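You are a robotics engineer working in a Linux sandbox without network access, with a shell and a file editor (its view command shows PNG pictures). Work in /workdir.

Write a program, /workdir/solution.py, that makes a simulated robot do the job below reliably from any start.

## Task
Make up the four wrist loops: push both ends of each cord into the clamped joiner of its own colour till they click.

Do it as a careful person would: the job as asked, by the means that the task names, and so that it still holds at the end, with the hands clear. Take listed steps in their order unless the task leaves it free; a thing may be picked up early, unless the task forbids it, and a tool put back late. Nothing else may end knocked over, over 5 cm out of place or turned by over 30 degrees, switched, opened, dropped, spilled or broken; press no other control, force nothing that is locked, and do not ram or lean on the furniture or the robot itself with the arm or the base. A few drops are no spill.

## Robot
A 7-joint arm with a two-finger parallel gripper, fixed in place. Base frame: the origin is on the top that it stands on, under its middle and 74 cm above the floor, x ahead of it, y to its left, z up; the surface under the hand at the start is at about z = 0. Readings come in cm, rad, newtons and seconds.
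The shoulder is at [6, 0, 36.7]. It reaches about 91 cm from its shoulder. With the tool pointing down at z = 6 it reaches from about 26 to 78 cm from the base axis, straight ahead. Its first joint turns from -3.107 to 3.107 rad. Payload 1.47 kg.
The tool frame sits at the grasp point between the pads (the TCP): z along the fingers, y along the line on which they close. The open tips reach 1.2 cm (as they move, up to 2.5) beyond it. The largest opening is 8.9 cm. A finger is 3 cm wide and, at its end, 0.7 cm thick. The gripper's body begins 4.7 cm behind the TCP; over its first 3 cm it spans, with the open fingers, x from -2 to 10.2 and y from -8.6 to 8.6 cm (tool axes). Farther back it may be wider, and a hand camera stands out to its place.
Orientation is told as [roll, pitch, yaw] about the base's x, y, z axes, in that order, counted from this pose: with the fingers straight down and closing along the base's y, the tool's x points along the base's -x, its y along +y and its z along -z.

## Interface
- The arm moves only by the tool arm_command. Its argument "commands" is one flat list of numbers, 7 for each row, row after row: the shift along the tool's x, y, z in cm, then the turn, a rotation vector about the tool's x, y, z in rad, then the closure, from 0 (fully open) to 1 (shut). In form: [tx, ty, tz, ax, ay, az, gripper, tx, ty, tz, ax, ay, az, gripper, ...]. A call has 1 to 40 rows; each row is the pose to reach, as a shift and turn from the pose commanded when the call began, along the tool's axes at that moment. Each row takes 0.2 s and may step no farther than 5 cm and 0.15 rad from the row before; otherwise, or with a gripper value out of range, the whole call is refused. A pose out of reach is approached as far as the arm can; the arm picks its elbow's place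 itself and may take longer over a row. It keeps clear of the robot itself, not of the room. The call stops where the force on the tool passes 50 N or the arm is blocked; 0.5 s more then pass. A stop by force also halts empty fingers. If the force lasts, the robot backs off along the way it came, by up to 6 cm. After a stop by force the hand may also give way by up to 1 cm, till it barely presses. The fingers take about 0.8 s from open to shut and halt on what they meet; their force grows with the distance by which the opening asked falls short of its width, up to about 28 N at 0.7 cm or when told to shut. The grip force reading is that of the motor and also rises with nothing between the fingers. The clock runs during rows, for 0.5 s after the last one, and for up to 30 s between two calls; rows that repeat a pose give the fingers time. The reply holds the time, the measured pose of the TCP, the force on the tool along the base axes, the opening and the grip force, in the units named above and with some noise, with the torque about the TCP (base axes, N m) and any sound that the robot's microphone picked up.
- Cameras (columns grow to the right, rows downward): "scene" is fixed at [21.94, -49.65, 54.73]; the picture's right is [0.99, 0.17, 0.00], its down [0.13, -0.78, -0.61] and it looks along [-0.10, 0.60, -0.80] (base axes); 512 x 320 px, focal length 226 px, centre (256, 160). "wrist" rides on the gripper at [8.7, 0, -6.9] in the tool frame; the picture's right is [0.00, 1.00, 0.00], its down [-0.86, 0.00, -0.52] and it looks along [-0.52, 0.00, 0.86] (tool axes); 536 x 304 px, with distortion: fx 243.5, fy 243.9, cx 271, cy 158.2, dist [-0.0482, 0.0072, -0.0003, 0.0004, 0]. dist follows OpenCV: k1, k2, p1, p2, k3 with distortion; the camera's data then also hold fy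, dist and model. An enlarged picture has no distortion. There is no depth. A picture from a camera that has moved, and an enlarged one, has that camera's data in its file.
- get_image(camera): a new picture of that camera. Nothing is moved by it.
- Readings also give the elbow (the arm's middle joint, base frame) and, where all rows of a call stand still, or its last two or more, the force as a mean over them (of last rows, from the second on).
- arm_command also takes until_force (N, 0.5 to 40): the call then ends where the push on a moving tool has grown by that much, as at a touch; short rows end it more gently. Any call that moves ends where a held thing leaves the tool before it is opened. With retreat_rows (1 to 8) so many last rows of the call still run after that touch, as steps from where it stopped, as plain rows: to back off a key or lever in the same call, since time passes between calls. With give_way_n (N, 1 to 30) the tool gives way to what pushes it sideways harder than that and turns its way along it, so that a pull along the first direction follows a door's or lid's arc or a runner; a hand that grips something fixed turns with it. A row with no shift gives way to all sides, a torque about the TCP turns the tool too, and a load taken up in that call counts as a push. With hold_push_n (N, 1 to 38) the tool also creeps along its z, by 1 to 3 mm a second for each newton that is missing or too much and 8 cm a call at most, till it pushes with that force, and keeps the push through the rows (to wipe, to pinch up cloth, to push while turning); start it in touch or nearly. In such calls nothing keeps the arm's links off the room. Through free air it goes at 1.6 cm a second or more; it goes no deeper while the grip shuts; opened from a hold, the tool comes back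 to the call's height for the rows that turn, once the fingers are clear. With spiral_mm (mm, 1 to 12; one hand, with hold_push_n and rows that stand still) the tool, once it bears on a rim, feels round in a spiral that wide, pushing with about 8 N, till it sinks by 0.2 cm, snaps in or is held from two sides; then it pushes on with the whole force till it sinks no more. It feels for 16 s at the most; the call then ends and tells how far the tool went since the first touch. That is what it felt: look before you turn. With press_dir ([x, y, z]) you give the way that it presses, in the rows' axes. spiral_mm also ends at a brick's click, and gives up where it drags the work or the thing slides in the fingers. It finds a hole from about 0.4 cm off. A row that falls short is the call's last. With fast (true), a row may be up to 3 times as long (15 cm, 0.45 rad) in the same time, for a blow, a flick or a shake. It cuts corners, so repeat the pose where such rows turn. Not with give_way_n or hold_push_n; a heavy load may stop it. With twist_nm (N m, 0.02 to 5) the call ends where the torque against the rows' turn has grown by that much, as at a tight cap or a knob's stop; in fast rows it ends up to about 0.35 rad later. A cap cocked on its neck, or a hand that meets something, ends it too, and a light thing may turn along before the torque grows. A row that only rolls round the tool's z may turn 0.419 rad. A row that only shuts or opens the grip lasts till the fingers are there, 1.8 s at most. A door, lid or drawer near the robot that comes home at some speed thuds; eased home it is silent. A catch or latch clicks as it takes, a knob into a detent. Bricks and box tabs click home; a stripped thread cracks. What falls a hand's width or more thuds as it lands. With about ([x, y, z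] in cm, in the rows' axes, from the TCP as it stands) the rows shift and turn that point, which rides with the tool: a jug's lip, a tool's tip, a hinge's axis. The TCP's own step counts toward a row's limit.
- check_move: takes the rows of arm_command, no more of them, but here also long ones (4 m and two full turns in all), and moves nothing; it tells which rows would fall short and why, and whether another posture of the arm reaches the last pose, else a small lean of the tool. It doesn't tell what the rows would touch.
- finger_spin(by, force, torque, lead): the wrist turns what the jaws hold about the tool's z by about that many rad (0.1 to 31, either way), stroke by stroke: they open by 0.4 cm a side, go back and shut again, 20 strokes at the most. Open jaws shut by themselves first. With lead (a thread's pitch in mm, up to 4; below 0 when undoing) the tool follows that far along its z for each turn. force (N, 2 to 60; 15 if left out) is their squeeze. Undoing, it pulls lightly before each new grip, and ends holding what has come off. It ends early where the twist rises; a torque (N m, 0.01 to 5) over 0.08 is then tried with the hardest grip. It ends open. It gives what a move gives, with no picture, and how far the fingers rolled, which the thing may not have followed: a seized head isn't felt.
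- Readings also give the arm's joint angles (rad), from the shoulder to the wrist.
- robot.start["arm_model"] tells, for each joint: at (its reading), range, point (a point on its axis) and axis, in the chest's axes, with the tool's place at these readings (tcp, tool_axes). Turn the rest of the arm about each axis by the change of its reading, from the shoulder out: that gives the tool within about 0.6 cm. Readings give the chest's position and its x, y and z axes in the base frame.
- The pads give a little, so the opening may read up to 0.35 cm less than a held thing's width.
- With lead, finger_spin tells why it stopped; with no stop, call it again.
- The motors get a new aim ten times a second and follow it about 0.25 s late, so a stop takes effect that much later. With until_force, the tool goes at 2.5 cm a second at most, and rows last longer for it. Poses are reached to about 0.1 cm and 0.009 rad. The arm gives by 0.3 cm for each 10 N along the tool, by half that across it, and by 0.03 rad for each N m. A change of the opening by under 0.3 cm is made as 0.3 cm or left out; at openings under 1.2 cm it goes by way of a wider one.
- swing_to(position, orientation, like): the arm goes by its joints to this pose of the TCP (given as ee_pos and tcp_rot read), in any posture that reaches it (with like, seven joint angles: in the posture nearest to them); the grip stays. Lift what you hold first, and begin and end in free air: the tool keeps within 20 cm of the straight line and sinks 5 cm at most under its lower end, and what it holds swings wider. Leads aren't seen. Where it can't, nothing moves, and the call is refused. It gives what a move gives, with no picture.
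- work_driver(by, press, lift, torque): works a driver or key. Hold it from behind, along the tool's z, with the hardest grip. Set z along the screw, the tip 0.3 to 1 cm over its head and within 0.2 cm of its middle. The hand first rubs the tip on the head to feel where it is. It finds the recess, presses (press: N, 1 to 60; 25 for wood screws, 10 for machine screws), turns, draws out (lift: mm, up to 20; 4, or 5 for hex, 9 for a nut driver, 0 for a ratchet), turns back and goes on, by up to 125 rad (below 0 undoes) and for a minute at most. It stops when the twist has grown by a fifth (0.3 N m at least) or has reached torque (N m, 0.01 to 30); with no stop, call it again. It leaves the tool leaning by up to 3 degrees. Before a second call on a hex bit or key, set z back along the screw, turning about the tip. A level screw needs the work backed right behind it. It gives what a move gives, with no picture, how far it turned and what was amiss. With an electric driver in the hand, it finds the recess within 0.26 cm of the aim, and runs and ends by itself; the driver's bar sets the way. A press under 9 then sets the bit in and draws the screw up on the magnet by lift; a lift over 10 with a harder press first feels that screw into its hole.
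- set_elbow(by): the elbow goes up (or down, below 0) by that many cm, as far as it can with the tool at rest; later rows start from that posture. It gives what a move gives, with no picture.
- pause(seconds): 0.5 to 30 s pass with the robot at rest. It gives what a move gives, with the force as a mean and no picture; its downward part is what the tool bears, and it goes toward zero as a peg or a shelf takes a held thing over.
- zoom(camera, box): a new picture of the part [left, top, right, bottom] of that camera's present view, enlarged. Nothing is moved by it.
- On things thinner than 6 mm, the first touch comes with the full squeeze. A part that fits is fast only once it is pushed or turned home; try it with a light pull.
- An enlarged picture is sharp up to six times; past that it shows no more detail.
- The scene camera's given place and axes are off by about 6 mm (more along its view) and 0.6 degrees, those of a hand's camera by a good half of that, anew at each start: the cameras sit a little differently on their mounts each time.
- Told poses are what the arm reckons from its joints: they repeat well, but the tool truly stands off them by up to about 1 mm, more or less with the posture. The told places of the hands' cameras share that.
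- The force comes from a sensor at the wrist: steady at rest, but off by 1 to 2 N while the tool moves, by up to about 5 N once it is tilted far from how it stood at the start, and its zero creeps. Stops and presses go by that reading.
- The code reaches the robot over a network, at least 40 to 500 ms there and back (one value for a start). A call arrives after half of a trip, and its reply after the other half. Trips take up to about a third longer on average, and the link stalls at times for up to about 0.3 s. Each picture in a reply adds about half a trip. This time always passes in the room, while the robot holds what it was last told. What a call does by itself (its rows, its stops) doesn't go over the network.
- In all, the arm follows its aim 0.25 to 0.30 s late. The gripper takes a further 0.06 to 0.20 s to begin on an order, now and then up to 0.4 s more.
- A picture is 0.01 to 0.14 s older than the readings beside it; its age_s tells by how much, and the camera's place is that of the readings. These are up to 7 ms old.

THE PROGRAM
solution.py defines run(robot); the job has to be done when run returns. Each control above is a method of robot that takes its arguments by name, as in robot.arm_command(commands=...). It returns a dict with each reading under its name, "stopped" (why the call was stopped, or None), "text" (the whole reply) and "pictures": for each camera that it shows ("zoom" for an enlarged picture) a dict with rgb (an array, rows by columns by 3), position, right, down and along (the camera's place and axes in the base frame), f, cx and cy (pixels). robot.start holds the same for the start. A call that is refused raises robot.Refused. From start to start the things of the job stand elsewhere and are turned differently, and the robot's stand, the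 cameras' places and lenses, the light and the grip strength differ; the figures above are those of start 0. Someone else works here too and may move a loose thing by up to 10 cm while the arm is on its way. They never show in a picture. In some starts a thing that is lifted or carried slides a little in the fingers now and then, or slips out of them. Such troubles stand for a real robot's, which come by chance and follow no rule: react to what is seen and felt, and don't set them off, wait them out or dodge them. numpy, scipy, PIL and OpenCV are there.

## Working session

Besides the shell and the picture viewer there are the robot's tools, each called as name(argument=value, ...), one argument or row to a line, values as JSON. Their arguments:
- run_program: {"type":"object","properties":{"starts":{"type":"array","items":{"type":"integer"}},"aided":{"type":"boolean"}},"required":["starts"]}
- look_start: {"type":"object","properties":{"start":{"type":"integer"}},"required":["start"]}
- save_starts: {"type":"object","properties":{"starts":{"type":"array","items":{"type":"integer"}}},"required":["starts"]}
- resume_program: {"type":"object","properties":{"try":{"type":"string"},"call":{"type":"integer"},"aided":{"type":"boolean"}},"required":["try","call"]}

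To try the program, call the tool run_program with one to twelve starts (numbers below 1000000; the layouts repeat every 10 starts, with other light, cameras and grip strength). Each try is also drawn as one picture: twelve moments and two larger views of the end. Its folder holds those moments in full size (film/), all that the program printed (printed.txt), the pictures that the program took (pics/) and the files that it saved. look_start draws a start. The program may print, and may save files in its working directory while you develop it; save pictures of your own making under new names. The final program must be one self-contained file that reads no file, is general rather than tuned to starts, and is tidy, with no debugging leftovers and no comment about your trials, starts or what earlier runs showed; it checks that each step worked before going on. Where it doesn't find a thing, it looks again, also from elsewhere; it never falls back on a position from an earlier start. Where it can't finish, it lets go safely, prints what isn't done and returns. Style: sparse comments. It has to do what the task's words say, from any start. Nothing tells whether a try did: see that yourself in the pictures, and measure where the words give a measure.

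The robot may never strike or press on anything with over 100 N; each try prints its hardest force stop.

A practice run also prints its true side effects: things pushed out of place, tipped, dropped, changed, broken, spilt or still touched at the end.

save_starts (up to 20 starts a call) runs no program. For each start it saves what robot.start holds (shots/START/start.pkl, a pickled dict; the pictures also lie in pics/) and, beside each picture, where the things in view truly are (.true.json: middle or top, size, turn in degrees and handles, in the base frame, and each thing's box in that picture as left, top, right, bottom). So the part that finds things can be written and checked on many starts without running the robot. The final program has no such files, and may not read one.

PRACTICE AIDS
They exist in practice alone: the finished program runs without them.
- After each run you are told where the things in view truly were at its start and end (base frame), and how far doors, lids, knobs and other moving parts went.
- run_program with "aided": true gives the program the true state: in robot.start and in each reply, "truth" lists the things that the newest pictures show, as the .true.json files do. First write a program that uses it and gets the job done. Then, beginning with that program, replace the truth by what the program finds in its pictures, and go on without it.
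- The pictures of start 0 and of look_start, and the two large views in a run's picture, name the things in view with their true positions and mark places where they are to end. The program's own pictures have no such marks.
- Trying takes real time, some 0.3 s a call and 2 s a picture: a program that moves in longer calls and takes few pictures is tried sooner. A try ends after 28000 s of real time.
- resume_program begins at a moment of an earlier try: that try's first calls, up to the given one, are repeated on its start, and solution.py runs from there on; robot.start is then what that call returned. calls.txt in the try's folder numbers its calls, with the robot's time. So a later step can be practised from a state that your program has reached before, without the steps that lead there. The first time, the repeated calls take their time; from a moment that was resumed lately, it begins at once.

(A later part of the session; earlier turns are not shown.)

```bash
cd /workdir && cat parts/d_arm.py; head -c 20000 parts/e_job.py
```

```text
def fold(position, axes):
    """How far the wrist is from the shoulder, and how far the upright elbow stands behind it."""
    wrist = position - 24.7 * axes[:, 2]
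    out, up = polar(wrist)[0] - 7.6, wrist[2] - SHOULDER_HEIGHT
    span = np.hypot(out, up)
    opening = np.arccos(np.clip((UPPER_ARM ** 2 + span ** 2 - FOREARM ** 2) / (2 * UPPER_ARM * span), -1, 1))
    return span, -UPPER_ARM * np.cos(np.arctan2(up, out) + opening)


def yaw_of(axes):
    return np.arctan2(-axes[0, 1], axes[1, 1])


def eased(position, axes, about=None):
    """The tool's axes, tilted as far as it takes to bring the wrist within the elbow's range."""
    sideways = heading(polar(position)[1] + np.pi / 2)
    about = sideways if about is None else about * np.sign(about @ sideways)
    for _ in range(40):
        span = fold(position, axes)[0]
        if LEAST_SPAN <= span <= MOST_SPAN:
            break
        axes = turn(about * (0.01 if span < LEAST_SPAN else -0.01)) @ axes
    return axes


def pose_round(centre, axes, opening):
    """The pose with centre between the pads and the lowest edge of a fingertip on the table."""
    height = abs(axes[2]) @ [FINGER_HALF_WIDTH, opening / 2 + FINGER_THICKNESS, FINGER_TIP]
    return centre + axes[:, 2] * (height - centre[2]) / axes[2, 2], axes


class Arm:
    """Moves the tool by poses in the base frame and keeps the newest readings."""

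    def __init__(self, robot):
        self.robot = robot
        self.sounds = []
        self.note(robot.start)
        self.position, self.axes = self.true_position, self.true_axes
        self.closure = 0.0
        self.model = {key: np.array(value, float) for key, value in robot.start["arm_model"].items()}
        self.mount = np.zeros(6)
        self.lens = View(robot.start["pictures"]["wrist"])
        self.camera_place = self.axes.T @ (self.lens.position - self.position)
        self.camera_axes = self.axes.T @ self.lens.axes

    def note(self, reply):
        if reply.get("heard"):
            self.sounds.append(str(reply["heard"]))
        if "ee_pos" in reply:
            self.true_position = np.array(reply["ee_pos"], float)
            self.true_axes = Rotation.from_euler("xyz", reply["tcp_rot"]).as_matrix() @ TOOL_DOWN
            self.force = np.array(reply.get("mean force", reply["contact_force"]), float)
            self.width = reply["gripper_width"]
            self.elbow = np.array(reply["elbow"], float)
            self.joints = np.array(reply["joint angles"], float)
        return reply

    def heard_click(self):
        return any(word in sound for sound in self.sounds for word in ("snap", "click"))

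    @property
    def lean(self):
        return np.arcsin(np.clip(-self.axes[2, 0], -1, 1))

    @property
    def twist(self):
        by_joint = np.pi - self.joints[6] - self.joints[4]
        return by_joint + wrap(twist_at(self.position, yaw_of(self.axes)) - by_joint)

    def pose_at(self, joints):
        model = self.model
        position, axes = model["tcp"], model["tool_axes"].T
        for spin, point in zip(turn(model["axis"] * (joints - model["at"])[:, None])[::-1], model["point"][::-1]):
            position, axes = point + spin @ (position - point), spin @ axes
        return position + UP * SHOULDER_HEIGHT, axes

    def posture(self, position, axes):
        """Joint angles for a pose that keep the arm in its upright plane, and so the elbow off the walls."""
        def misses(joints):
            place, frame = self.pose_at(joints)
            tilt = Rotation.from_matrix(frame @ axes.T).as_rotvec()
            return [*(place - position), *30 * tilt, joints[2], 0.3 * joints[4]]

        span, back = fold(position, axes)
        shoulder = np.arcsin(-back / UPPER_ARM) - 0.177
        elbow = 3.54 - np.arccos(max((UPPER_ARM ** 2 + FOREARM ** 2 - span ** 2) / (2 * UPPER_ARM * FOREARM), -1))
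        guess = [polar(position)[1], shoulder, 0.0, elbow, 0.0, np.pi - shoulder - elbow,
                 np.pi - twist_at(position, yaw_of(axes))]
        bounds = self.model["range"].T + [[0.06], [-0.06]]
        return least_squares(misses, np.clip(guess, *bounds), bounds=bounds, ftol=1e-4).x

    def rows(self, poses):
        return [[*self.axes.T @ (position - self.position),
                 *Rotation.from_matrix(self.axes.T @ axes).as_rotvec(), self.closure] for position, axes in poses]

    def spaced(self, poses, step=4.0):
        """These poses, with others between them where one is too far from the last."""
        spaced = [(self.position, self.axes)]
        for position, axes in poses:
            start, start_axes = spaced[-1]
            shift, spin = position - start, Rotation.from_matrix(axes @ start_axes.T).as_rotvec()
            count = int(max(np.linalg.norm(shift) / step, np.linalg.norm(spin) / 0.14)) + 1
            spaced += [(start + shift * k / count, turn(spin * k / count) @ start_axes) for k in range(1, count + 1)]
        return spaced[1:]

    def send(self, poses, loaded=False, **options):
        """Runs through poses; returns why the arm stopped early, if it did."""
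        poses = self.spaced(poses)
        while poses:
            rows = np.array(self.rows(poses[:40]))
            turned = np.linalg.norm(rows[:, 3:6], axis=1) > 2.8
            count = np.argmax(turned) if turned.any() else len(rows)
            reply = self.note(self.robot.arm_command(commands=rows[:count].ravel().tolist(), **options))
            (self.position, self.axes), poses = poses[count - 1], poses[count:]
            off = np.linalg.norm(self.true_position - self.position)
            if reply["stopped"] or (off > 1.0 and not loaded):
                self.position, self.axes = self.true_position, self.true_axes
                return reply["stopped"] or "fell short"
            if not loaded:
                self.position = self.position + 0.3 * (self.true_position - self.position)
                self.axes = turn(0.3 * Rotation.from_matrix(self.true_axes @ self.axes.T).as_rotvec()) @ self.axes
        return None

    def straight(self, position, axes=None, step=3.0, rest=0, **options):
        poses = self.spaced([(position, self.axes if axes is None else axes)], step)
        return self.send(poses + poses[-1:] * rest, **options)

    def settle(self, position, axes):
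        """Takes out what is left between the tool and a pose nearby."""
        for _ in range(3):
            miss = position - self.true_position
            tilt = axes @ self.true_axes.T
            if np.linalg.norm(miss) < 0.05 and Rotation.from_matrix(tilt).magnitude() < 0.005:
                break
            self.straight(self.position + miss, tilt @ self.axes, loaded=True)

    def route(self, stations):
        """Poses through (position, yaw, lean) stations, going round the base and within the wrist's range."""
        last = np.array([*polar(self.position), self.position[2], self.twist, self.lean])
        poses = []
        for position, yaw, lean in stations:
            radius, bearing = polar(position)
            twist = last[3] if yaw is None else twist_at(position, yaw)
            change = np.array([radius, bearing, position[2], twist, lean]) - last
            change[1] = wrap(change[1])
            length = np.linalg.norm([change[0], change[1] * max(radius, last[0]), change[2]])
            count = int(max(length / 3.5, np.hypot(change[1] + change[3], change[4]) / 0.13)) + 1
            for k in range(1, count + 1):
                r, b, z, t, tip = last + change * k / count
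                place = SHOULDER + r * heading(b) + z * UP
                axes = eased(place, tool_axes(b + t, tip))
                while fold(place, axes)[1] > ELBOW_BACK and place[2] > min(last[2], position[2]) + 0.1:
                    place[2] -= 0.1
                poses.append((place, axes))
            last = last + change
        return poses

    def legs(self, stations):
        poses = self.route(stations)
        return [[poses[k] for k in leg] for leg in np.array_split(range(len(poses)), (len(poses) + 5) // 6)]

    def swing(self, position, axes):
        """Goes to a pose by the joints, into the upright posture; needs free air. Returns whether it got there."""
        angles = Rotation.from_matrix(axes @ TOOL_DOWN).as_euler("xyz")
        try:
            self.note(self.robot.swing_to(position=position.tolist(), orientation=angles.tolist(),
                                          like=self.posture(position, axes).tolist()))
        except self.robot.Refused:
            return False
        self.position, self.axes = self.true_position, self.true_axes
        return np.linalg.norm(self.position - position) < 1

    def travel(self, *stations):
        """Follows a route with the empty hand; returns whether it arrived."""
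        for leg in self.legs(stations):
            arrived = self.swing(*leg[-1])
            if np.linalg.norm(self.force) > 6:
                self.shed()
            if not arrived:
                return False
        self.note(self.robot.pause(seconds=0.5))
        return True

    def glide(self, *stations, **options):
        """Follows a route exactly, righting the arm on the way; returns why it stopped early, if it did."""
        for leg in self.legs(stations):
            if 0.35 < abs(self.joints[2]) < 1 and self.position[2] > DRAG_HEIGHT - 0.5:
                self.swing(self.position, self.axes)
            elif abs((self.elbow - SHOULDER) @ heading(polar(self.position)[1] + np.pi / 2)) > 10:
                self.note(self.robot.set_elbow(by=15))
            stopped = self.send(leg, **options)
            if stopped:
                return stopped

    def can_reach(self, position, axes):
        reply = self.note(self.robot.check_move(commands=self.rows([(position, axes)])[0]))
        return "fall short" not in reply["text"]

    def rise(self, height=TRAVEL_HEIGHT, **options):
        places = [self.position * [1, 1, 0] + UP * z for z in np.arange(height, self.position[2] + 0.3, -1.2)[::-1]]
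        return self.send([(place, eased(place, self.axes)) for place in places], **options)

    def shut_round(self, centre, axes, opening, gap):
        """Feels for the table and shuts the fingers with their tips a gap above it; returns its height, or None."""
        position, _ = pose_round(centre, axes, opening)
        high, low = position + UP * 3.2, position + UP * 1.2
        self.open_to(opening)
        if self.straight(high, eased(high, axes)) or self.straight(low, axes, step=1.0, until_force=5):
            return None
        self.settle(low, axes)
        self.straight(self.position - UP * 1.5, step=0.12, rest=1, until_force=3)
        table = self.true_position[2] - position[2]
        if table > 0.4:
            return None
        table = min(table, 0.15)
        self.straight(position + UP * (table + max(gap - 1.5 * abs(axes[2, 1]), 0.04)), axes, rest=1)
        self.open_to(0)
        return table

    def open_to(self, width, **options):
        self.closure = float(np.clip(1 - width / FULL_OPENING, 0, 1))
        return self.send([(self.position, self.axes)], **options)

    def shed(self):
        """Spreads the fingers for a moment, so that no cord stays wedged between them."""
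        self.open_to(5.0)
        self.straight(self.position, rest=2)
        self.open_to(1.6)

    def camera_station(self, target, yaw, lean, distance):
        """The station that has target in the middle of the hand camera's picture."""
        axes = tool_axes(yaw, lean)
        return target - axes @ (self.camera_place + distance * self.camera_axes[:, 2]), yaw, lean

    def camera_at(self, position, axes):
        """The hand camera as it would stand with the tool at this pose."""
        view = copy.copy(self.lens)
        view.told_position, view.told_axes = position + axes @ self.camera_place, axes @ self.camera_axes
        view.set_mount(self.mount)
        return view

    def mark_hand(self, view):
        """Marks what the fingers hide in a view from the hand camera."""
        half = self.width / 2
        tiers = ((FINGER_TIP + 0.2, 0.95), (0.8, 1.5), (-1.2, 1.6), (-2.2, 4.2), (-5.0, 5.5))
        side = np.array([[1.75, half + spread, z] for z, spread in tiers] + [[-3.0, half + 5.5, -5.0]])
        outline = np.vstack([side, side[::-1] * [1, -1, 1]])
        view.hidden = np.zeros_like(view.hidden)
        cv2.fillPoly(view.hidden, [np.int32(view.project(self.true_position + outline @ self.true_axes.T))], 1)
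        return view

    def hand_mask(self):
        return self.mark_hand(self.camera_at(self.true_position, self.true_axes)).hidden

    def picture(self, camera="wrist"):
        picture = self.note(self.robot.get_image(camera=camera))["pictures"][camera]
        return self.mark_hand(View(picture, self.mount)) if camera == "wrist" else View(picture)

    def close_up(self, points, margin):
        """An enlarged picture from the hand camera that shows these points."""
        pixels = self.camera_at(self.true_position, self.true_axes).project(np.atleast_2d(points))
        size = np.array(self.lens.rgb.shape[1::-1], float)
        share = np.clip(np.max((np.ptp(pixels, axis=0) + 2 * margin) / size), 1 / 6, 0.98)
        corner = np.clip((pixels.min(0) + pixels.max(0) - share * size) / 2, 0, size * (1 - share))
        reply = self.note(self.robot.zoom(camera="wrist", box=[*corner.tolist(), *(corner + share * size).tolist()]))
        return self.mark_hand(View(reply["pictures"]["zoom"], self.mount))


class Trouble(Exception):
    """The job cannot go on."""


def patch_of(centre, radius):
    return np.array([centre + radius * share * heading(angle)
                     for angle in np.arange(8) * np.pi / 4 for share in (0.4, 0.7, 1.0)]) * [1, 1, 0]


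def on_table(point, eye):
    """Where a raised point seems to lie, seen from eye."""
    return eye + (point - eye) * (eye[2] - PLUG_RADIUS) / (eye[2] - point[2])


def free_width(colour, points, middle, yaw):
    """How far either side of a grip on a cord stays clear of these cord points."""
    ahead, aside = Plug(*middle[:2], yaw).local(points)
    near, between = abs(ahead) < FINGER_HALF_WIDTH + 0.4, abs(aside) < 0.62
    if np.sum(near & between & (points[:, 3] != COLOURS.index(colour))) > 4:
        return 0.0
    return np.min(abs(aside[near & ~between]), initial=9.0)


class Job:
    def __init__(self, robot):
        self.robot = robot
        self.arm = Arm(robot)
        self.rail = None
        self.seated = {colour: [] for colour in COLOURS}
        self.plugs = {colour: [] for colour in COLOURS}
        self.points = np.zeros((0, 4))
        self.eye = None
        self.setbacks = dict.fromkeys(COLOURS, 0)
        self.fumbles = dict.fromkeys(COLOURS, 0)
        self.snags = np.zeros((0, 3))
        self.chance = np.random.default_rng(0)

    def has_room(self, position, axes):
        """Whether the hand keeps off the stand, the card behind the rail and whatever is beyond the work."""
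        hand = position + HAND @ axes.T
< truncated lines 312-375 >
...                         for side, pixel in find_holes(view, rail, colour, 1.2).items()]
            if count >= 6 and len(sightings) >= 16:
                rail, mount, error = adjust(sightings, rail)
                if error < 0.05:
                    self.rail, arm.mount = rail, mount
                    return
        raise Trouble("the joiners' holes could not be measured")

    def lookouts(self, spots):
        """Stations for seeing these spots close and from above, the best first."""
        arm, rated = self.arm, []
        target = spots.mean(0)
        outward = heading(polar(target)[1])
        hidden = arm.hand_mask()
        swings, leans = (0, 0.5, -0.5, 1, -1, 1.6, -1.6, 2.2, -2.2), (-0.45, -0.22, 0)
        distances, shifts = (18, 22, 26, 31), (0, 5, 10, 15, -6, -12)
        for swing, lean, distance, shift in itertools.product(swings, leans, distances, shifts):
            station = arm.camera_station(target + outward * shift, self.rail.yaw + swing, lean, distance)
            position, axes = station[0], tool_axes(*station[1:])
            if position[2] < TRAVEL_HEIGHT or polar(position)[0] < 23 or not self.suits(position, axes):
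                continue
            camera = arm.camera_at(position, axes)
            camera.hidden = hidden
            rays = spots - camera.position
            coarseness = np.mean(rays @ camera.axes[:, 2] * np.linalg.norm(rays, axis=1)) / camera.position[2]
            rated.append((10 * (1 - camera.shows(spots).mean()) + coarseness / 10 + 0.3 * abs(swing), station))
        return [station for _, station in sorted(rated, key=lambda pair: pair[0])]

    def look_at(self, spots):
        if any(self.go(station) for station in self.lookouts(spots)[:8]):
            centre = spots.mean(0)
            self.remember(Sight(self.arm.close_up(spots, 25), self.rail, centre, 28))

    def remember(self, sight):
        self.eye = sight.view.position
        self.points = np.vstack([self.points[~sight.covers(self.points, 1.0)], sight.cords()])
        self.remember_plugs(sight)

    def remember_plugs(self, sight):
        seated = [on_table(barrel, sight.view.position) for colour in COLOURS for barrel in self.barrels(colour)]
        for colour in COLOURS:
            loose = 2 - len(self.seated[colour])
            found = [plug for plug in (sight.plugs(colour) if loose else [])
                     if all(apart(plug.middle, barrel) > 1.6 for barrel in seated)]
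            kept = [plug for plug in self.plugs[colour] if not sight.covers(plug.middle[None], 3.2)[0]
                    and all(apart(plug.middle, other.middle) > 1.5 for other in found)]
            self.plugs[colour] = (found + kept)[:loose]

    def barrels(self, colour):
        return [self.rail.hole(colour, side) - self.rail.inward for side in self.seated[colour]]

    def cord(self, colour):
        return self.points[self.points[:, 3] == COLOURS.index(colour)]

    def forget(self, colour):
        self.points = self.points[self.points[:, 3] != COLOURS.index(colour)]
        self.plugs[colour] = []

    def knows(self, colour):
        return len(self.plugs[colour]) + len(self.seated[colour]) == 2

    def survey(self, colours, near):
        """Looks the table over, outward from a point, till the ends of these cords are found."""
        targets = [self.rail.place(along, out) for along, out in
                   ((-33, 18), (-22, 8), (-14, 18), (0, 12), (16, 18), (26, 4), (36, 14))]
        for target in sorted(targets, key=lambda point: apart(point, near)):
            if all(self.knows(colour) for colour in colours):
                break
            self.look_at(patch_of(target + self.chance.uniform(-2, 2, 3), 13))

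    def find_again(self, colour, near):
        """Looks for a cord that has moved, first where it should lie."""
        self.forget(colour)
        self.look_at(patch_of(near, 13))
        for _ in range(2):
            cord = self.cord(colour)
            if self.knows(colour) or not len(cord):
                break
            near = np.append(cord[np.argmax(apart(cord, near)), :2], 0)
            self.look_at(patch_of(near, 10))
        if len(self.cord(colour)) < POINTS_PER_CORD * 0.85:
            self.survey([colour], near)
        cord = self.cord(colour)
        if len(cord) and not self.knows(colour):
            self.look_at(patch_of(np.append(np.median(cord[:, :2], 0), 0), 10))
            self.look_under(colour)

    def look_under(self, colour):
        """Looks under a joiner from either side, as the seated end may hide the loose one."""
        arm, rail = self.arm, self.rail
        foot = rail.place(rail.local(rail.joiner(colour))[0], 1.0)
        for swing in (0.7, -0.7):
            if not self.knows(colour) and self.go(arm.camera_station(foot, rail.yaw + swing, 0.3, 22)):
                self.remember_plugs(Sight(arm.close_up(patch_of(foot, 7), 10), rail, foot, 8))

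    def crowding(self, colour):
        """Low for a cord that lies near the rail's middle and whose loop would cover no other."""
        own = self.cord(colour)
        if not len(own):
            return 1e3
        loose = [index for index, other in enumerate(COLOURS) if other != colour and len(self.seated[other]) < 2]
        along, out = self.rail.local(self.points[np.isin(self.points[:, 3], loose)])
        covered = (abs(along - self.rail.local(self.rail.joiner(colour))[0]) < 4) & (out < 17)
        return abs(np.median(self.rail.local(own)[0])) + min(0.3 * covered.sum(), 15)

    def precedence(self, colour):
        """A loop once begun is finished first, unless it keeps giving trouble."""
        return self.setbacks[colour] // 4, not self.seated[colour], self.crowding(colour)

    def grip_yaw(self, colour, plug):
        """A yaw near the plug's from which the wrist can turn it to the rail; the long way is a last resort."""
        own, final = twist_at(plug.middle, plug.yaw), twist_at(self.rail.middle, self.rail.yaw)
        for twist in (final + wrap(own - final), own):
            change = np.clip(twist, LEAST_TWIST + 0.05, MOST_TWIST - 0.05) - twist
            if abs(change) < 0.35 and abs(twist - final) < np.pi + 0.6 + 0.3 * self.setbacks[colour]:
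                return plug.yaw + change
        return None

    def grip_for(self, colour, plug, points):
        """The centre, tool axes and opening for taking a plug by its barrel; None where there is no room."""
        yaw = self.grip_yaw(colour, plug)
        free = free_width(colour, points, plug.place(-GRIP_BACK, 0.0), plug.yaw)
        corners = plug.place(np.array([-2.7, -2.7, 0.5, 0.5]), np.array([-1.8, 1.8, -1.8, 1.8]))
        if yaw is None or free < 1.4 or self.rail.distance(corners).min() < 0.3:
            return None
        centre = plug.place(-GRIP_BACK / 3, 0.0) - heading(yaw) * GRIP_BACK * 2 / 3
        axes = eased(centre + UP * GRIP_DEPTH, tool_axes(yaw), heading(yaw))
        roll = abs(axes[2, 1])
        grip = centre, axes, max(min(2 * free - 2.3, 2.4 - 5 * roll), 1.6)
        return grip if roll < 0.17 and self.suits(*pose_round(*grip)) else None

    def open_side(self, colour, plug):
        """The side of an end (-1 left, 1 right) that faces away from the rest of its cord."""
        rest = [other.middle for other in self.plugs[colour] if other is not plug] or self.cord(colour)
        return 1 if np.sum(np.clip(plug.local(rest)[1], -3, 3)) > 0 else -1

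    def grip_plug(self, colour, plug):
        """Takes a plug by its barrel; returns where its middle sits in the tool's axes, or None."""
        arm = self.arm
        sight = Sight(arm.close_up(patch_of(plug.middle, 3.5), 10), self.rail, plug.middle, 7, 0.05)
        found = [other for other in sight.plugs(colour) or sight.plugs(colour, pitch=-0.4)
                 if apart(other.middle, plug.middle) < 2 and abs(wrap(other.yaw - plug.yaw)) < 0.5]
        if not found:
            return None
        plug = min(found, key=lambda other: apart(other.middle, plug.middle))
        grip = self.grip_for(colour, plug, sight.cords())
        table = grip and arm.shut_round(*grip, gap=0.18)
        if table is None or not 0.85 < arm.width < 1.15:
            arm.open_to(1.8)
            return None
        return arm.true_axes.T @ (plug.middle + UP * table - arm.true_position) * [1, 0, 1]

    def set_down(self, opening=2.2):
        """Lays what the fingers hold on the table under them and lifts the hand away."""
        arm = self.arm
        low = arm.position * [1, 1, 0] + UP * (FINGER_TIP + 0.35)
        arm.straight(low, eased(low, tool_axes(yaw_of(arm.axes))), step=1.0, until_force=4)
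        arm.open_to(opening)
        arm.rise(DRAG_HEIGHT)
        arm.shed()

    def carry(self, colour, side, middle):
        """Brings the held plug round the front of the other loops, to stand before its hole."""
        arm, rail = self.arm, self.rail
        slot = rail.local(rail.hole(colour, side))[0]
        along, out = rail.local(arm.position)
        way = [(rail.place(slot, 9, TRAVEL_HEIGHT), rail.yaw, 0.0)]
        made = [rail.local(rail.joiner(other))[0] for other in COLOURS if self.seated[other]]
        if not self.seated[colour] and any((loop - slot) * (loop - along) < 0 for loop in made):
            way.insert(0, (rail.place(slot, 20, TRAVEL_HEIGHT), rail.yaw, 0.0))
        if not self.seated[colour] and out < 8 and abs(along) > 15:
            way.insert(0, (rail.place(along, 14, TRAVEL_HEIGHT), None, 0.0))
        way.append((rail.place(slot, 8, rail.middle[2] + middle[2]), rail.yaw, 0.0))
        way = [station for station in way[:-1] if polar(station[0])[0] > 23] + way[-1:]
        return not (arm.rise(until_force=8) or arm.glide(*way, until_force=8)) and arm.width > 0.85

    def check_grip(self, middle):
        """The held plug's tip in the tool's axes, and the lean that levels it; None if it has shifted too far."""
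        arm = self.arm
        expected, axis = arm.true_position + arm.true_axes @ middle, -arm.true_axes[:, 0]
        view = arm.close_up([expected - 2.6 * axis, expected + 3 * axis], 4)
        (ahead, aside, pitch), misfit = held_plug(view, expected, arm.true_axes)
        if misfit > 0.06 or abs(pitch) > 0.48 or abs(ahead) > 0.6:
            return None
        lean = 0.0 if -0.05 < pitch < 0.18 else -pitch
        return middle + [np.clip(ahead, -0.15, 0.15) - ahead - PLUG_TIP, aside, -tip_rise(-lean)], lean

    def push_axes(self, hole, lean):
        rail = self.rail
        return eased(hole + GRIP_DEPTH * UP - 2 * rail.inward, tool_axes(rail.yaw, lean), rail.inward)

    def line_up(self, hole, tip, axes):
        """Sets the tip just before the hole as the camera sees it; returns the hole's place."""
        arm, rail = self.arm, self.rail
        if arm.straight(hole - 1.8 * rail.inward - axes @ tip, axes, step=1.0, rest=1, until_force=5):
            return None
        score, points = rim_scores(arm.close_up(hole, 10), rail, hole, 0.3, 0.3)
        if score.max() > 0.4:
            hole = hole + rail.along * (rail.along @ (point_at(points, peak(score)) - hole))
        position = hole - 0.25 * rail.inward - axes @ tip
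        arm.straight(position, axes, step=0.5, rest=1)
        arm.settle(position, axes)
        return hole

    def press(self, hole, tip, axes, from_behind=False):
        """Pushes in small steps with the tool kept to its axes; returns whether it clicked, and the tip's depth."""
        arm, inward = self.arm, self.rail.inward
        arm.straight(arm.position, rest=2, loaded=True)
        idle, aside = arm.force, np.zeros(3)
        arm.sounds.clear()
        for _ in range(30):
            level = turn(0.7 * Rotation.from_matrix(axes @ arm.true_axes.T).as_rotvec())
            shift = aside + inward * (0.18 - aside @ inward)
            stopped = arm.straight(arm.position + shift, level @ arm.axes, rest=2, loaded=True)
            load, offset = arm.force - idle, arm.true_position + arm.true_axes @ tip - hole
            push, depth = -load @ inward, offset @ inward
            # A plug held by its barrel guides the hand; one pushed from behind must be kept on its axis.
            aside = -0.7 * offset if from_behind else 0.013 * load
            hardest = 38 if from_behind else 14 if depth < ENTERED else 30
            if arm.heard_click() or stopped or depth > PIN_LENGTH + 0.25 or push > hardest:
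                break
        arm.straight(arm.true_position, arm.true_axes, rest=1, loaded=True)
        return arm.heard_click(), depth

    def rear_push(self, hole, aside):
        """Takes a half-seated plug by its tapered tail, where the pads cannot slip, and pushes it home."""
        arm, axes = self.arm, self.push_axes(hole, 0.0)
        for back in (4.15, 4.55, 4.95):
            arm.open_to(1.6)
            arm.settle(hole - axes @ [-back, aside, GRIP_DEPTH], axes)
            arm.open_to(0)
            if arm.width < 0.9:
                break
        if arm.width < 0.2:
            return False
        reach = FINGER_HALF_WIDTH + PLUG_TIP + np.interp(arm.width, [0.62, 1.0], [1.75, 1.15])
        width = arm.width
        clicked, depth = self.press(hole, np.array([-reach, aside, GRIP_DEPTH]), axes, from_behind=True)
        return clicked or (depth > PIN_LENGTH - 0.1 and arm.width < width + 0.05)

    def push_home(self, hole, tip, lean):
        axes = self.push_axes(hole, lean)
        hole = self.line_up(hole, tip, axes)
        if hole is None:
            return False
        clicked, depth = self.press(hole, tip, axes)
        return clicked or (depth > ENTERED and self.arm.width > 0.85 and self.rear_push(hole, tip[1]))

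    def let_go(self):
        arm = self.arm
        clear = arm.position + UP * 1.5
        arm.open_to(1.6)
        arm.straight(clear, eased(clear, tool_axes(yaw_of(arm.axes)), heading(yaw_of(arm.axes))))
        arm.rise()

    def fit_end(self, colour, plug):
        """One try at taking a plug from under the hand into its hole."""
        arm = self.arm
        side = -self.seated[colour][0] if self.seated[colour] else self.open_side(colour, plug)
        hole = self.rail.hole(colour, side)
        middle = self.grip_plug(colour, plug)
        if middle is None:
            return False
        hold = self.carry(colour, side, middle) and self.check_grip(middle)
        if hold and self.push_home(hole, *hold):
            self.seated[colour].append(side)
            self.snags = self.snags[:0]
            self.let_go()
            return True
        out = self.rail.local(arm.position)[1]
        if out < 8 and arm.straight(arm.position - self.rail.inward * (9 - out), step=0.5, until_force=12):
            self.let_go()
        else:
            self.set_down()
        return False

    def loose_ends(self, colour):
        """A cord's loose plugs, and its other ends in sight that lead neither to these nor into a hole."""
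        cord, ends = self.cord(colour), list(self.plugs[colour])
        known = [plug.middle for plug in ends] + [on_table(barrel, s
```

```bash
cd /workdir && tail -c +20001 parts/e_job.py
```

```text
elf.eye) for barrel in self.barrels(colour)]
        for seed in self.chance.permutation(cord)[:3]:
            paths = [trace(cord, seed, seed[2] + flip) for flip in (0, np.pi)]
            tips = [Plug(*path[-1, :3]) for path in paths if len(path)]
            for place in known:
                offs = [apart(tip.middle, place) + self.chance.uniform(0, 0.5 * self.setbacks[colour]) for tip in tips]
                if tips and min(offs) < 7 + 0.5 * self.setbacks[colour]:
                    del tips[np.argmin(offs)]
            ends += tips
        return ends

    def pinch_axes(self, spot, yaw):
        """The tool's axes for pinching a cord here, or None."""
        axes = eased(spot + UP * FINGER_TIP, tool_axes(yaw))
        upright = abs(axes[2, 1]) < 0.12 and abs(axes[2, 0]) < 0.3
        return axes if upright and self.suits(*pose_round(spot, axes, 1.8)) else None

    def best_move(self, colour, end, path, yaw, slack):
        """The cost, goal and turn of the best move for the last point of a path that starts at an end.

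        slack is the length of cord beyond that point.
        """
        rail, spot = self.rail, np.append(path[-1, :2], 0)
        x, y, spin = (a.ravel() for a in np.meshgrid(*[np.arange(-24.0, 25, 2)] * 2, np.arange(-2.4, 2.5, 0.3)))
        shift = np.column_stack([x, y, 0 * x])
        bearing = np.arctan2(*(end.middle - spot)[1::-1])
        *passing, plug = (spot + share * shift + apart(end.middle, spot) * heading(bearing + share * spin)
                          for share in (0.3, 0.6, 1.0))
        goal, moved = spot + shift, apart(plug, end.middle)
        carried = np.vstack([path[:, :3], end.place(np.arange(-1.5, 2, 0.5), 0.0)])
        lying = np.vstack([self.points[gaps(self.points, carried) > 0.6, :3], rail.holes()])
        room = np.minimum(stand_distance(plug) - 10, polar(plug)[0] - 22)
        cost = (0.25 * apart(goal, spot) + 1.5 * abs(spin) + 0.1 * apart(plug, rail.joiner(colour))
                + 1.5 * abs(twist_at(plug, end.yaw + spin) - twist_at(rail.middle, rail.yaw))
                + 3 * excess(gaps(plug, lying), 4) + 0.3 * excess(rail.local(goal)[1], 0, 18)
                + 5 * (excess(polar(plug)[0], 0, 62) + excess(rail.local(plug)[1], 7, 24) + excess(moved, 7))
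                + 0.3 * excess(room, 7) ** 2 + 8 * excess(room, 0)
                + 8 * np.sum([rail.distance(place) < 1 for place in passing], 0))
        # A leg that is laid across the other one springs back.
        cost += (1 + len(self.seated[colour])) * excess(-self.open_side(colour, end) * end.local(plug)[1], 0)
        if self.seated[colour]:
            cost[apart(goal, rail.joiner(colour)) > max(slack - 5, apart(spot, rail.joiner(colour)) - 1)] = np.inf
        twist = twist_at(spot, yaw) + spin - wrap(polar(goal)[1] - polar(spot)[1])
        cost[excess(twist, LEAST_TWIST, MOST_TWIST) + excess(rail.local(goal)[1], 4, 26) > 0] = np.inf
        cost += self.chance.uniform(0, 0.5 * self.setbacks[colour], len(cost))
        for k in np.argsort(cost)[:200]:
            if np.isfinite(cost[k]) and self.suits(goal[k] + UP * FINGER_TIP, tool_axes(yaw + spin[k])):
                return cost[k], goal[k], spin[k]
        return np.inf, spot, 0.0

    def moves(self, colour):
        """Ways to bring an end to free table by pinching the cord behind it: spot, yaw, goal, turn; the best first."""
        cord, rated = self.cord(colour), []
        for end in self.loose_ends(colour):
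            path = trace(cord, end.place(-1.0, 0.0), end.yaw + np.pi)
            if not len(path):
                continue
            others = self.points[gaps(self.points, path) > 0.45]
            whole, doubt = CORD_LENGTH, 0.0
            if end not in self.plugs[colour]:
                whole = min(path[-1, 3] + apart(path[-1], self.rail.joiner(colour)) + 1, CORD_LENGTH)
                doubt = 8 + excess(path[-1, 3], 26)
            for k in range(0, len(path), 2):
                spot, length = np.append(path[k, :2], 0), path[k, 3]
                free = free_width(colour, self.points, spot, path[k, 2])
                if (not 3 < length < 20 or free < 1.3 or in_line(cord, path[k], 1.7, 0.6).sum() < 8
                        or self.rail.distance(spot) < 3 or self.rail.local(spot)[1] > TABLE_DEPTH - 2):
                    continue
                risk = (doubt + 6 * excess(np.min(apart(others, spot), initial=free), 2.2)
                        + 10 * in_line(self.snags, path[k], 4, 1).sum() + 0.4 * length + excess(length, 0, 11))
                for yaw in (path[k, 2], path[k, 2] + np.pi):
                    axes = self.pinch_axes(spot, yaw)
                    if axes is not None:
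                        cost, goal, spin = self.best_move(colour, end, path[:k + 1], yaw, whole - length)
                        cost += risk + 40 * abs(axes[2, 1]) + self.chance.uniform(0, self.setbacks[colour])
                        rated.append((cost, (spot, yaw, goal, spin)))
        return [move for cost, move in sorted(rated, key=lambda pair: pair[0]) if np.isfinite(cost)]

    def pinch(self, colour, spot, yaw):
        arm = self.arm
        cord = Sight(arm.close_up(patch_of(spot, 3.5), 10), self.rail, spot, 7, 0.05, CORD_RADIUS).cords()
        cord = cord[(cord[:, 3] == COLOURS.index(colour)) & (abs(wrap(2 * (cord[:, 2] - yaw))) < 1.4)]
        if np.min(apart(cord, spot), initial=9) > 1.5:
            return False
        near = cord[apart(cord, cord[np.argmin(apart(cord, spot))]) < 1.3]
        spot = np.append(near[:, :2].mean(0), CORD_RADIUS)
        axes = self.pinch_axes(spot, yaw + np.angle(np.mean(np.exp(2j * (near[:, 2] - yaw)))) / 2)
        if axes is None or arm.shut_round(spot, axes, 1.8, gap=0.0) is None or not 0.2 < arm.width < 0.8:
            arm.open_to(1.8)
            return False
        return True

    def shift_cord(self, colour):
        """Moves a cord so that one of its ends can be gripped; returns where to look for it next."""
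        arm = self.arm
        for spot, yaw, goal, spin in self.moves(colour)[:12]:
            if self.hover_over(spot, self.pinch_axes(spot, yaw)):
                held = self.pinch(colour, spot, yaw)
                if (not held or arm.rise(DRAG_HEIGHT, until_force=8)
                        or arm.glide((goal + UP * DRAG_HEIGHT, yaw + spin, 0.0), until_force=5)):
                    self.snags = np.vstack([self.snags, spot])
                if held:
                    self.set_down(1.6)
                return arm.position
        return self.rail.joiner(colour) - self.rail.inward * 14

    def reach_plug(self, colour):
        """Takes the hand over the plug whose way to the joiner opens the cord's bend; returns it, or None."""
        joiner = self.rail.joiner(colour)
        for plug in sorted(self.plugs[colour], key=lambda end: self.open_side(colour, end) * end.local(joiner)[1]):
            grip = self.grip_for(colour, plug, self.points)
            if grip and self.hover_over(*grip[:2]):
                return plug

    def work_on(self, colour):
        """One step towards a loop: fits an end if one can be gripped, or else moves the cord."""
        plug = self.reach_plug(colour) if self.fumbles[colour] < 2 else None
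        fitted = plug is not None and self.fit_end(colour, plug)
        self.setbacks[colour] = 0 if fitted else self.setbacks[colour] + 1
        self.fumbles[colour] = 0 if fitted or plug is None else self.fumbles[colour] + 1
        front = self.rail.joiner(colour) - self.rail.inward * 14
        if plug is None:
            self.find_again(colour, self.shift_cord(colour))
        elif not fitted:
            self.find_again(colour, self.arm.position)
        elif len(self.seated[colour]) < 2:
            self.find_again(colour, front + (plug.middle - front) * min(1, 17 / apart(plug.middle, front)))
        else:
            self.forget(colour)
            self.look_at(patch_of(front + 4 * self.rail.inward, 11))

    def empty_holes(self, colours):
        """Looks down on these joiners; returns the holes, as (colour, side), that show no plug."""
        arm, rail = self.arm, self.rail
        ends = [(colour, side) for colour in colours for side in (-1, 1)]
        holes = np.array([rail.hole(*end) for end in ends])
        barrels = holes[:, None] - np.arange(1.0, 1.7, 0.1)[:, None] * rail.inward
        for swing, lean, behind in ((0.0, -0.25, 3.5), (1.4, 0.0, -2.0), (0.0, -0.3, 0.0)):
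            if self.go(arm.camera_station(holes.mean(0) + behind * rail.inward, rail.yaw + swing, lean, 20)):
                view = arm.close_up(barrels.reshape(-1, 3), 25)
                filled = ramp(unlike_wood(view, barrels)[0], 0.25, 0.6).mean(1)
                return [end for end, share in zip(ends, filled) if share < 0.4]
        return []

    def recount(self):
        """Strikes off the ends that have come out again; returns whether there were any."""
        empty = self.empty_holes(COLOURS[:2]) + self.empty_holes(COLOURS[2:])
        lost = [(colour, side) for colour, side in empty if side in self.seated[colour]]
        for colour, side in lost:
            self.seated[colour].remove(side)
            self.find_again(colour, self.rail.joiner(colour) - self.rail.inward * 10)
        return bool(lost)

    def make_loops(self):
        self.arm.open_to(1.6)
        self.survey(COLOURS, self.rail.place(-40, 10))
        for _ in range(MOST_STEPS):
            open_loops = [c for c in COLOURS if len(self.seated[c]) < 2 and self.setbacks[c] < MOST_SETBACKS]
            if open_loops:
                self.work_on(min(open_loops, key=self.precedence))
            elif not self.recount():
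                return

    def withdraw(self):
        if self.arm.closure == 1:
            self.set_down()
        self.arm.rise()
        if self.rail is not None:
            self.go(self.rest_station())
        self.arm.open_to(FULL_OPENING)


def run(robot):
    job = Job(robot)
    try:
        job.locate_rail()
        job.measure_rail()
        job.make_loops()
    except (Trouble, robot.Refused) as trouble:
        print("Stopped:", trouble)
    job.withdraw()
    for colour in COLOURS:
        if len(job.seated[colour]) < 2:
            print(f"Not done: the {colour} loop has {len(job.seated[colour])} of its 2 ends in.")
```

```bash
cd /workdir && sed -n 38,112p parts/e_job.py; cat parts/z_debug.py
```

```text
        self.chance = np.random.default_rng(0)

    def has_room(self, position, axes):
        """Whether the hand keeps off the stand, the card behind the rail and whatever is beyond the work."""
        hand = position + HAND @ axes.T
        along, out = self.rail.local(hand)
        behind = np.where(abs(along) < 28, np.minimum(7 + 0.35 * hand[:, 2], 15), 15)
        return np.all((out > -behind) & (polar(hand)[0] < 86) & ((stand_distance(hand) > 1) | (hand[:, 2] > 15)))

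    def suits(self, position, axes):
        """Whether a pose seems within the arm's range."""
        span, back = fold(position, axes)
        twist = twist_at(position, yaw_of(axes))
        return (LEAST_TWIST <= twist <= MOST_TWIST and LEAST_SPAN - 0.3 < span < MOST_SPAN + 0.3
                and back < ELBOW_BACK + 1 and self.has_room(position, axes))

    def rest_station(self):
        """In free air before the rail, with the upper arm upright."""
        return SHOULDER + heading(polar(self.rail.place(0, 20))[1]) * 42 + UP * 20, self.rail.yaw, 0.0

    def go(self, station):
        """Takes the empty hand to a station by a way that has room; returns whether it arrived."""
        self.arm.rise()
        for way in ((station,), (self.rest_station(), station)):
            if all(self.has_room(*pose) for pose in self.arm.route(way)[2:]):
                return self.arm.travel(*way)
        return False

    def hover_over(self, centre, axes):
        """Goes over a spot; returns whether the hand can come down on it from there."""
        high = centre * [1, 1, 0] + UP * HOVER_HEIGHT
        return self.go((high, yaw_of(axes), 0.0)) and self.arm.can_reach(*pose_round(centre, axes, 1.8))

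    def locate_rail(self):
        arm = self.arm
        found = [find_rail(View(picture)) for picture in self.robot.start["pictures"].values()]
        self.rail, fit = max(found, key=lambda result: result[1])
        radius, bearing = polar(arm.position)
        height = UP * max(arm.position[2], 26)
        radius = np.clip(radius, 38, 55)
        for swing in (-0.5, 0.0, -1.0, -1.5, 0.4):
            if fit > 0.35:
                break
            arm.glide((SHOULDER + heading(swing) * radius + height, None, 0.0))
            self.rail, fit = max((find_rail(arm.picture(camera)) for camera in ("scene", "wrist")), key=lambda r: r[1])
        if fit <= 0.35:
            raise Trouble("the joiners were not found")
        front = SHOULDER + heading(polar(self.rail.place(0, 16))[1]) * radius + height
        arm.glide((front, None, 0.0))
        arm.swing(front, tool_axes(self.rail.yaw))
        arm.travel(arm.camera_station(self.rail.middle - 2 * self.rail.inward, self.rail.yaw, 0.0, 32))
        closer, closer_fit = find_rail(arm.picture())
        if closer_fit > 0.3:
            self.rail = closer

    def measure_rail(self):
        """Sights the holes from several sides, to place them and the hand camera exactly."""
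        arm, sightings = self.arm, []
        views = [(0, 0.6, 0.35, 20), (-1, -0.6, 0.35, 19), (-1, 0.0, 0.1, 18), (1, 0.0, 0.6, 16), (1, 0.6, 0.2, 19),
                 (1, -0.6, 0.35, 19), (0, 0.0, 0.4, 17), (0, -0.5, 0.2, 18), (-1, 0.3, 0.5, 18), (1, 0.0, 0.1, 18)]
        for count, (slot, swing, lean, distance) in enumerate(views, 1):
            rail = self.rail
            target = rail.middle + rail.along * slot * JOINER_PITCH
            if not self.go(arm.camera_station(target, rail.yaw + swing, lean, distance)):
                continue
            colours = COLOURS[slot + 1:slot + 3]
            view = arm.close_up([rail.hole(colour, side) for colour in colours for side in (-1, 1)], 25)
            sightings += [(view, colour, side, pixel) for colour in colours
                          for side, pixel in find_holes(view, rail, colour, 1.2).items()]
            if count >= 6 and len(sightings) >= 16:
                rail, mount, error = adjust(sightings, rail)
                if error < 0.05:
                    self.rail, arm.mount = rail, mount
                    return
        raise Trouble("the joiners' holes could not be measured")


import pickle as _pk, time as _tm, sys as _sys
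_run = run
_log = open('log.txt', 'w'); _print = print
def print(*a, **k):
    k.setdefault('file', _log); k['flush'] = True; _print(*a, **k)
    if str(a[0]).startswith(('END', 'Not done', 'Stopped', 'STOP')): _print(*a)
DBG = []
class _Proxy:
    def __init__(s, r):
        s._r = r; s.start = r.start; s.Refused = r.Refused; s.f = open('trace.txt', 'w'); s.n = 0
    def __getattr__(s, name):
        def call(**kw):
            who = []
            fr = _sys._getframe(1)
            while fr and len(who) < 6:
                if fr.f_code.co_name not in ('send', 'note', '<genexpr>'): who.append(fr.f_code.co_name)
                fr = fr.f_back
            try:
                o = getattr(s._r, name)(**kw)
            except s._r.Refused as e:
                print('REFUSED', name, who[:3], e, file=s.f, flush=True); raise
            s.n += 1
            w = '<'.join(who[:3])
            if 'ee_pos' in o:
                s.t = o['t']
                print(s.n, o['t'], w, o['ee_pos'], o['tcp_rot'], 'F', o.get('mean force', o['contact_force']), 'w', o['gripper_width'], o['grasp_force'], 'q', np.round(o['joint angles'], 2).tolist(), 'e', np.round(o['elbow']).tolist(), o.get('heard', ''), (o['stopped'] or '')[:90], file=s.f, flush=True)
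                if o['stopped'] and 'as was asked' not in o['stopped']: print('STOP', s.n, w, o['stopped'][:90])
            else:
                print(s.n, name, w, o['text'][:200].replace('\n', ' '), o.get('heard', ''), file=s.f, flush=True)
            if o.get('pictures'):
                DBG.append((s.n, who[:3], dict(list(o['pictures'].values())[0]), o.get('truth')))
            return o
        return call
_P = [None]; MAXFAIL = 40; STEPS = dict.fromkeys(COLOURS, 0)
def _fmt(x):
    if isinstance(x, Plug): return 'Plug(%.2f %.2f %.0f)' % (*x.middle[:2], np.degrees(x.yaw) % 360)
    if isinstance(x, (list, tuple)): return '(' + ' '.join(_fmt(y) for y in x) + ')'
    if isinstance(x, float): return '%.3f' % x
    return str(x)
def _spy(cls, name):
    f = getattr(cls, name)
    def g(self, *a, **k):
        self.info = ''; n = _P[0].n
        r = f(self, *a, **k)
        print(f'[{n}-{_P[0].n}]', name, _fmt(a), '->', _fmt(r), _fmt(self.info), flush=True); self.info = ''
        return r
    setattr(cls, name, g)
for _n in 'grip_plug carry check_grip line_up press pinch shift_cord find_again survey rear_push empty_holes'.split():
    if hasattr(Job, _n): _spy(Job, _n)
SIGHTS = []; STATES = []
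_moves = Job.moves
def _mv(self, colour):
    r = _moves(self, colour); print('moves', len(r), _fmt(r[:1])); return r
Job.moves = _mv
_sinit = Sight.__init__
def _sight(self, view, rail, *a):
    _sinit(self, view, rail, *a); SIGHTS.append((_P[0].n, a, view.hidden.astype(bool)))
Sight.__init__ = _sight
_jinit = Job.__init__
def _job(self, robot):
    _jinit(self, robot); _P.append(self)
Job.__init__ = _job
_work = Job.work_on
def _work_on(self, colour):
    print('==', colour, 'seated', self.seated[colour], 'plugs', _fmt(self.plugs[colour]), 'pts', len(self.cord(colour)), 't', _P[0].t)
    if sum(STEPS.values()) >= MAXFAIL: raise Trouble('dev limit')
    STEPS[colour] += 1; STATES.append((_P[0].n, colour, self.points.copy(), {c: [(*p.middle[:2], p.yaw) for p in v] for c, v in self.plugs.items()}, copy.deepcopy(self.seated), dict(self.setbacks)))
    _work(self, colour)
Job.work_on = _work_on
def run(robot):
    np.set_printoptions(precision=2, suppress=True, linewidth=170)
    _P[0] = _Proxy(robot); t0 = _tm.time()
    try:
        _run(_P[0])
        print('END t', _P[0].t, 'calls', _P[0].n, 'pics', len(DBG), 'real', round(_tm.time() - t0), 'failures', STEPS)
    finally:
        j = _P[1]
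        for d in DBG: d[2]['rgb'] = cv2.imencode('.png', np.asarray(d[2]['rgb']))[1]
        _pk.dump({'pics': DBG, 'sights': [(n, a, np.packbits(h), h.shape) for n, a, h in SIGHTS], 'states': STATES, 'mount': j.arm.mount, 'rail': j.rail and [*j.rail.middle[:2], j.rail.yaw, j.rail.middle[2]]}, open('dbg.pkl', 'wb'))
```

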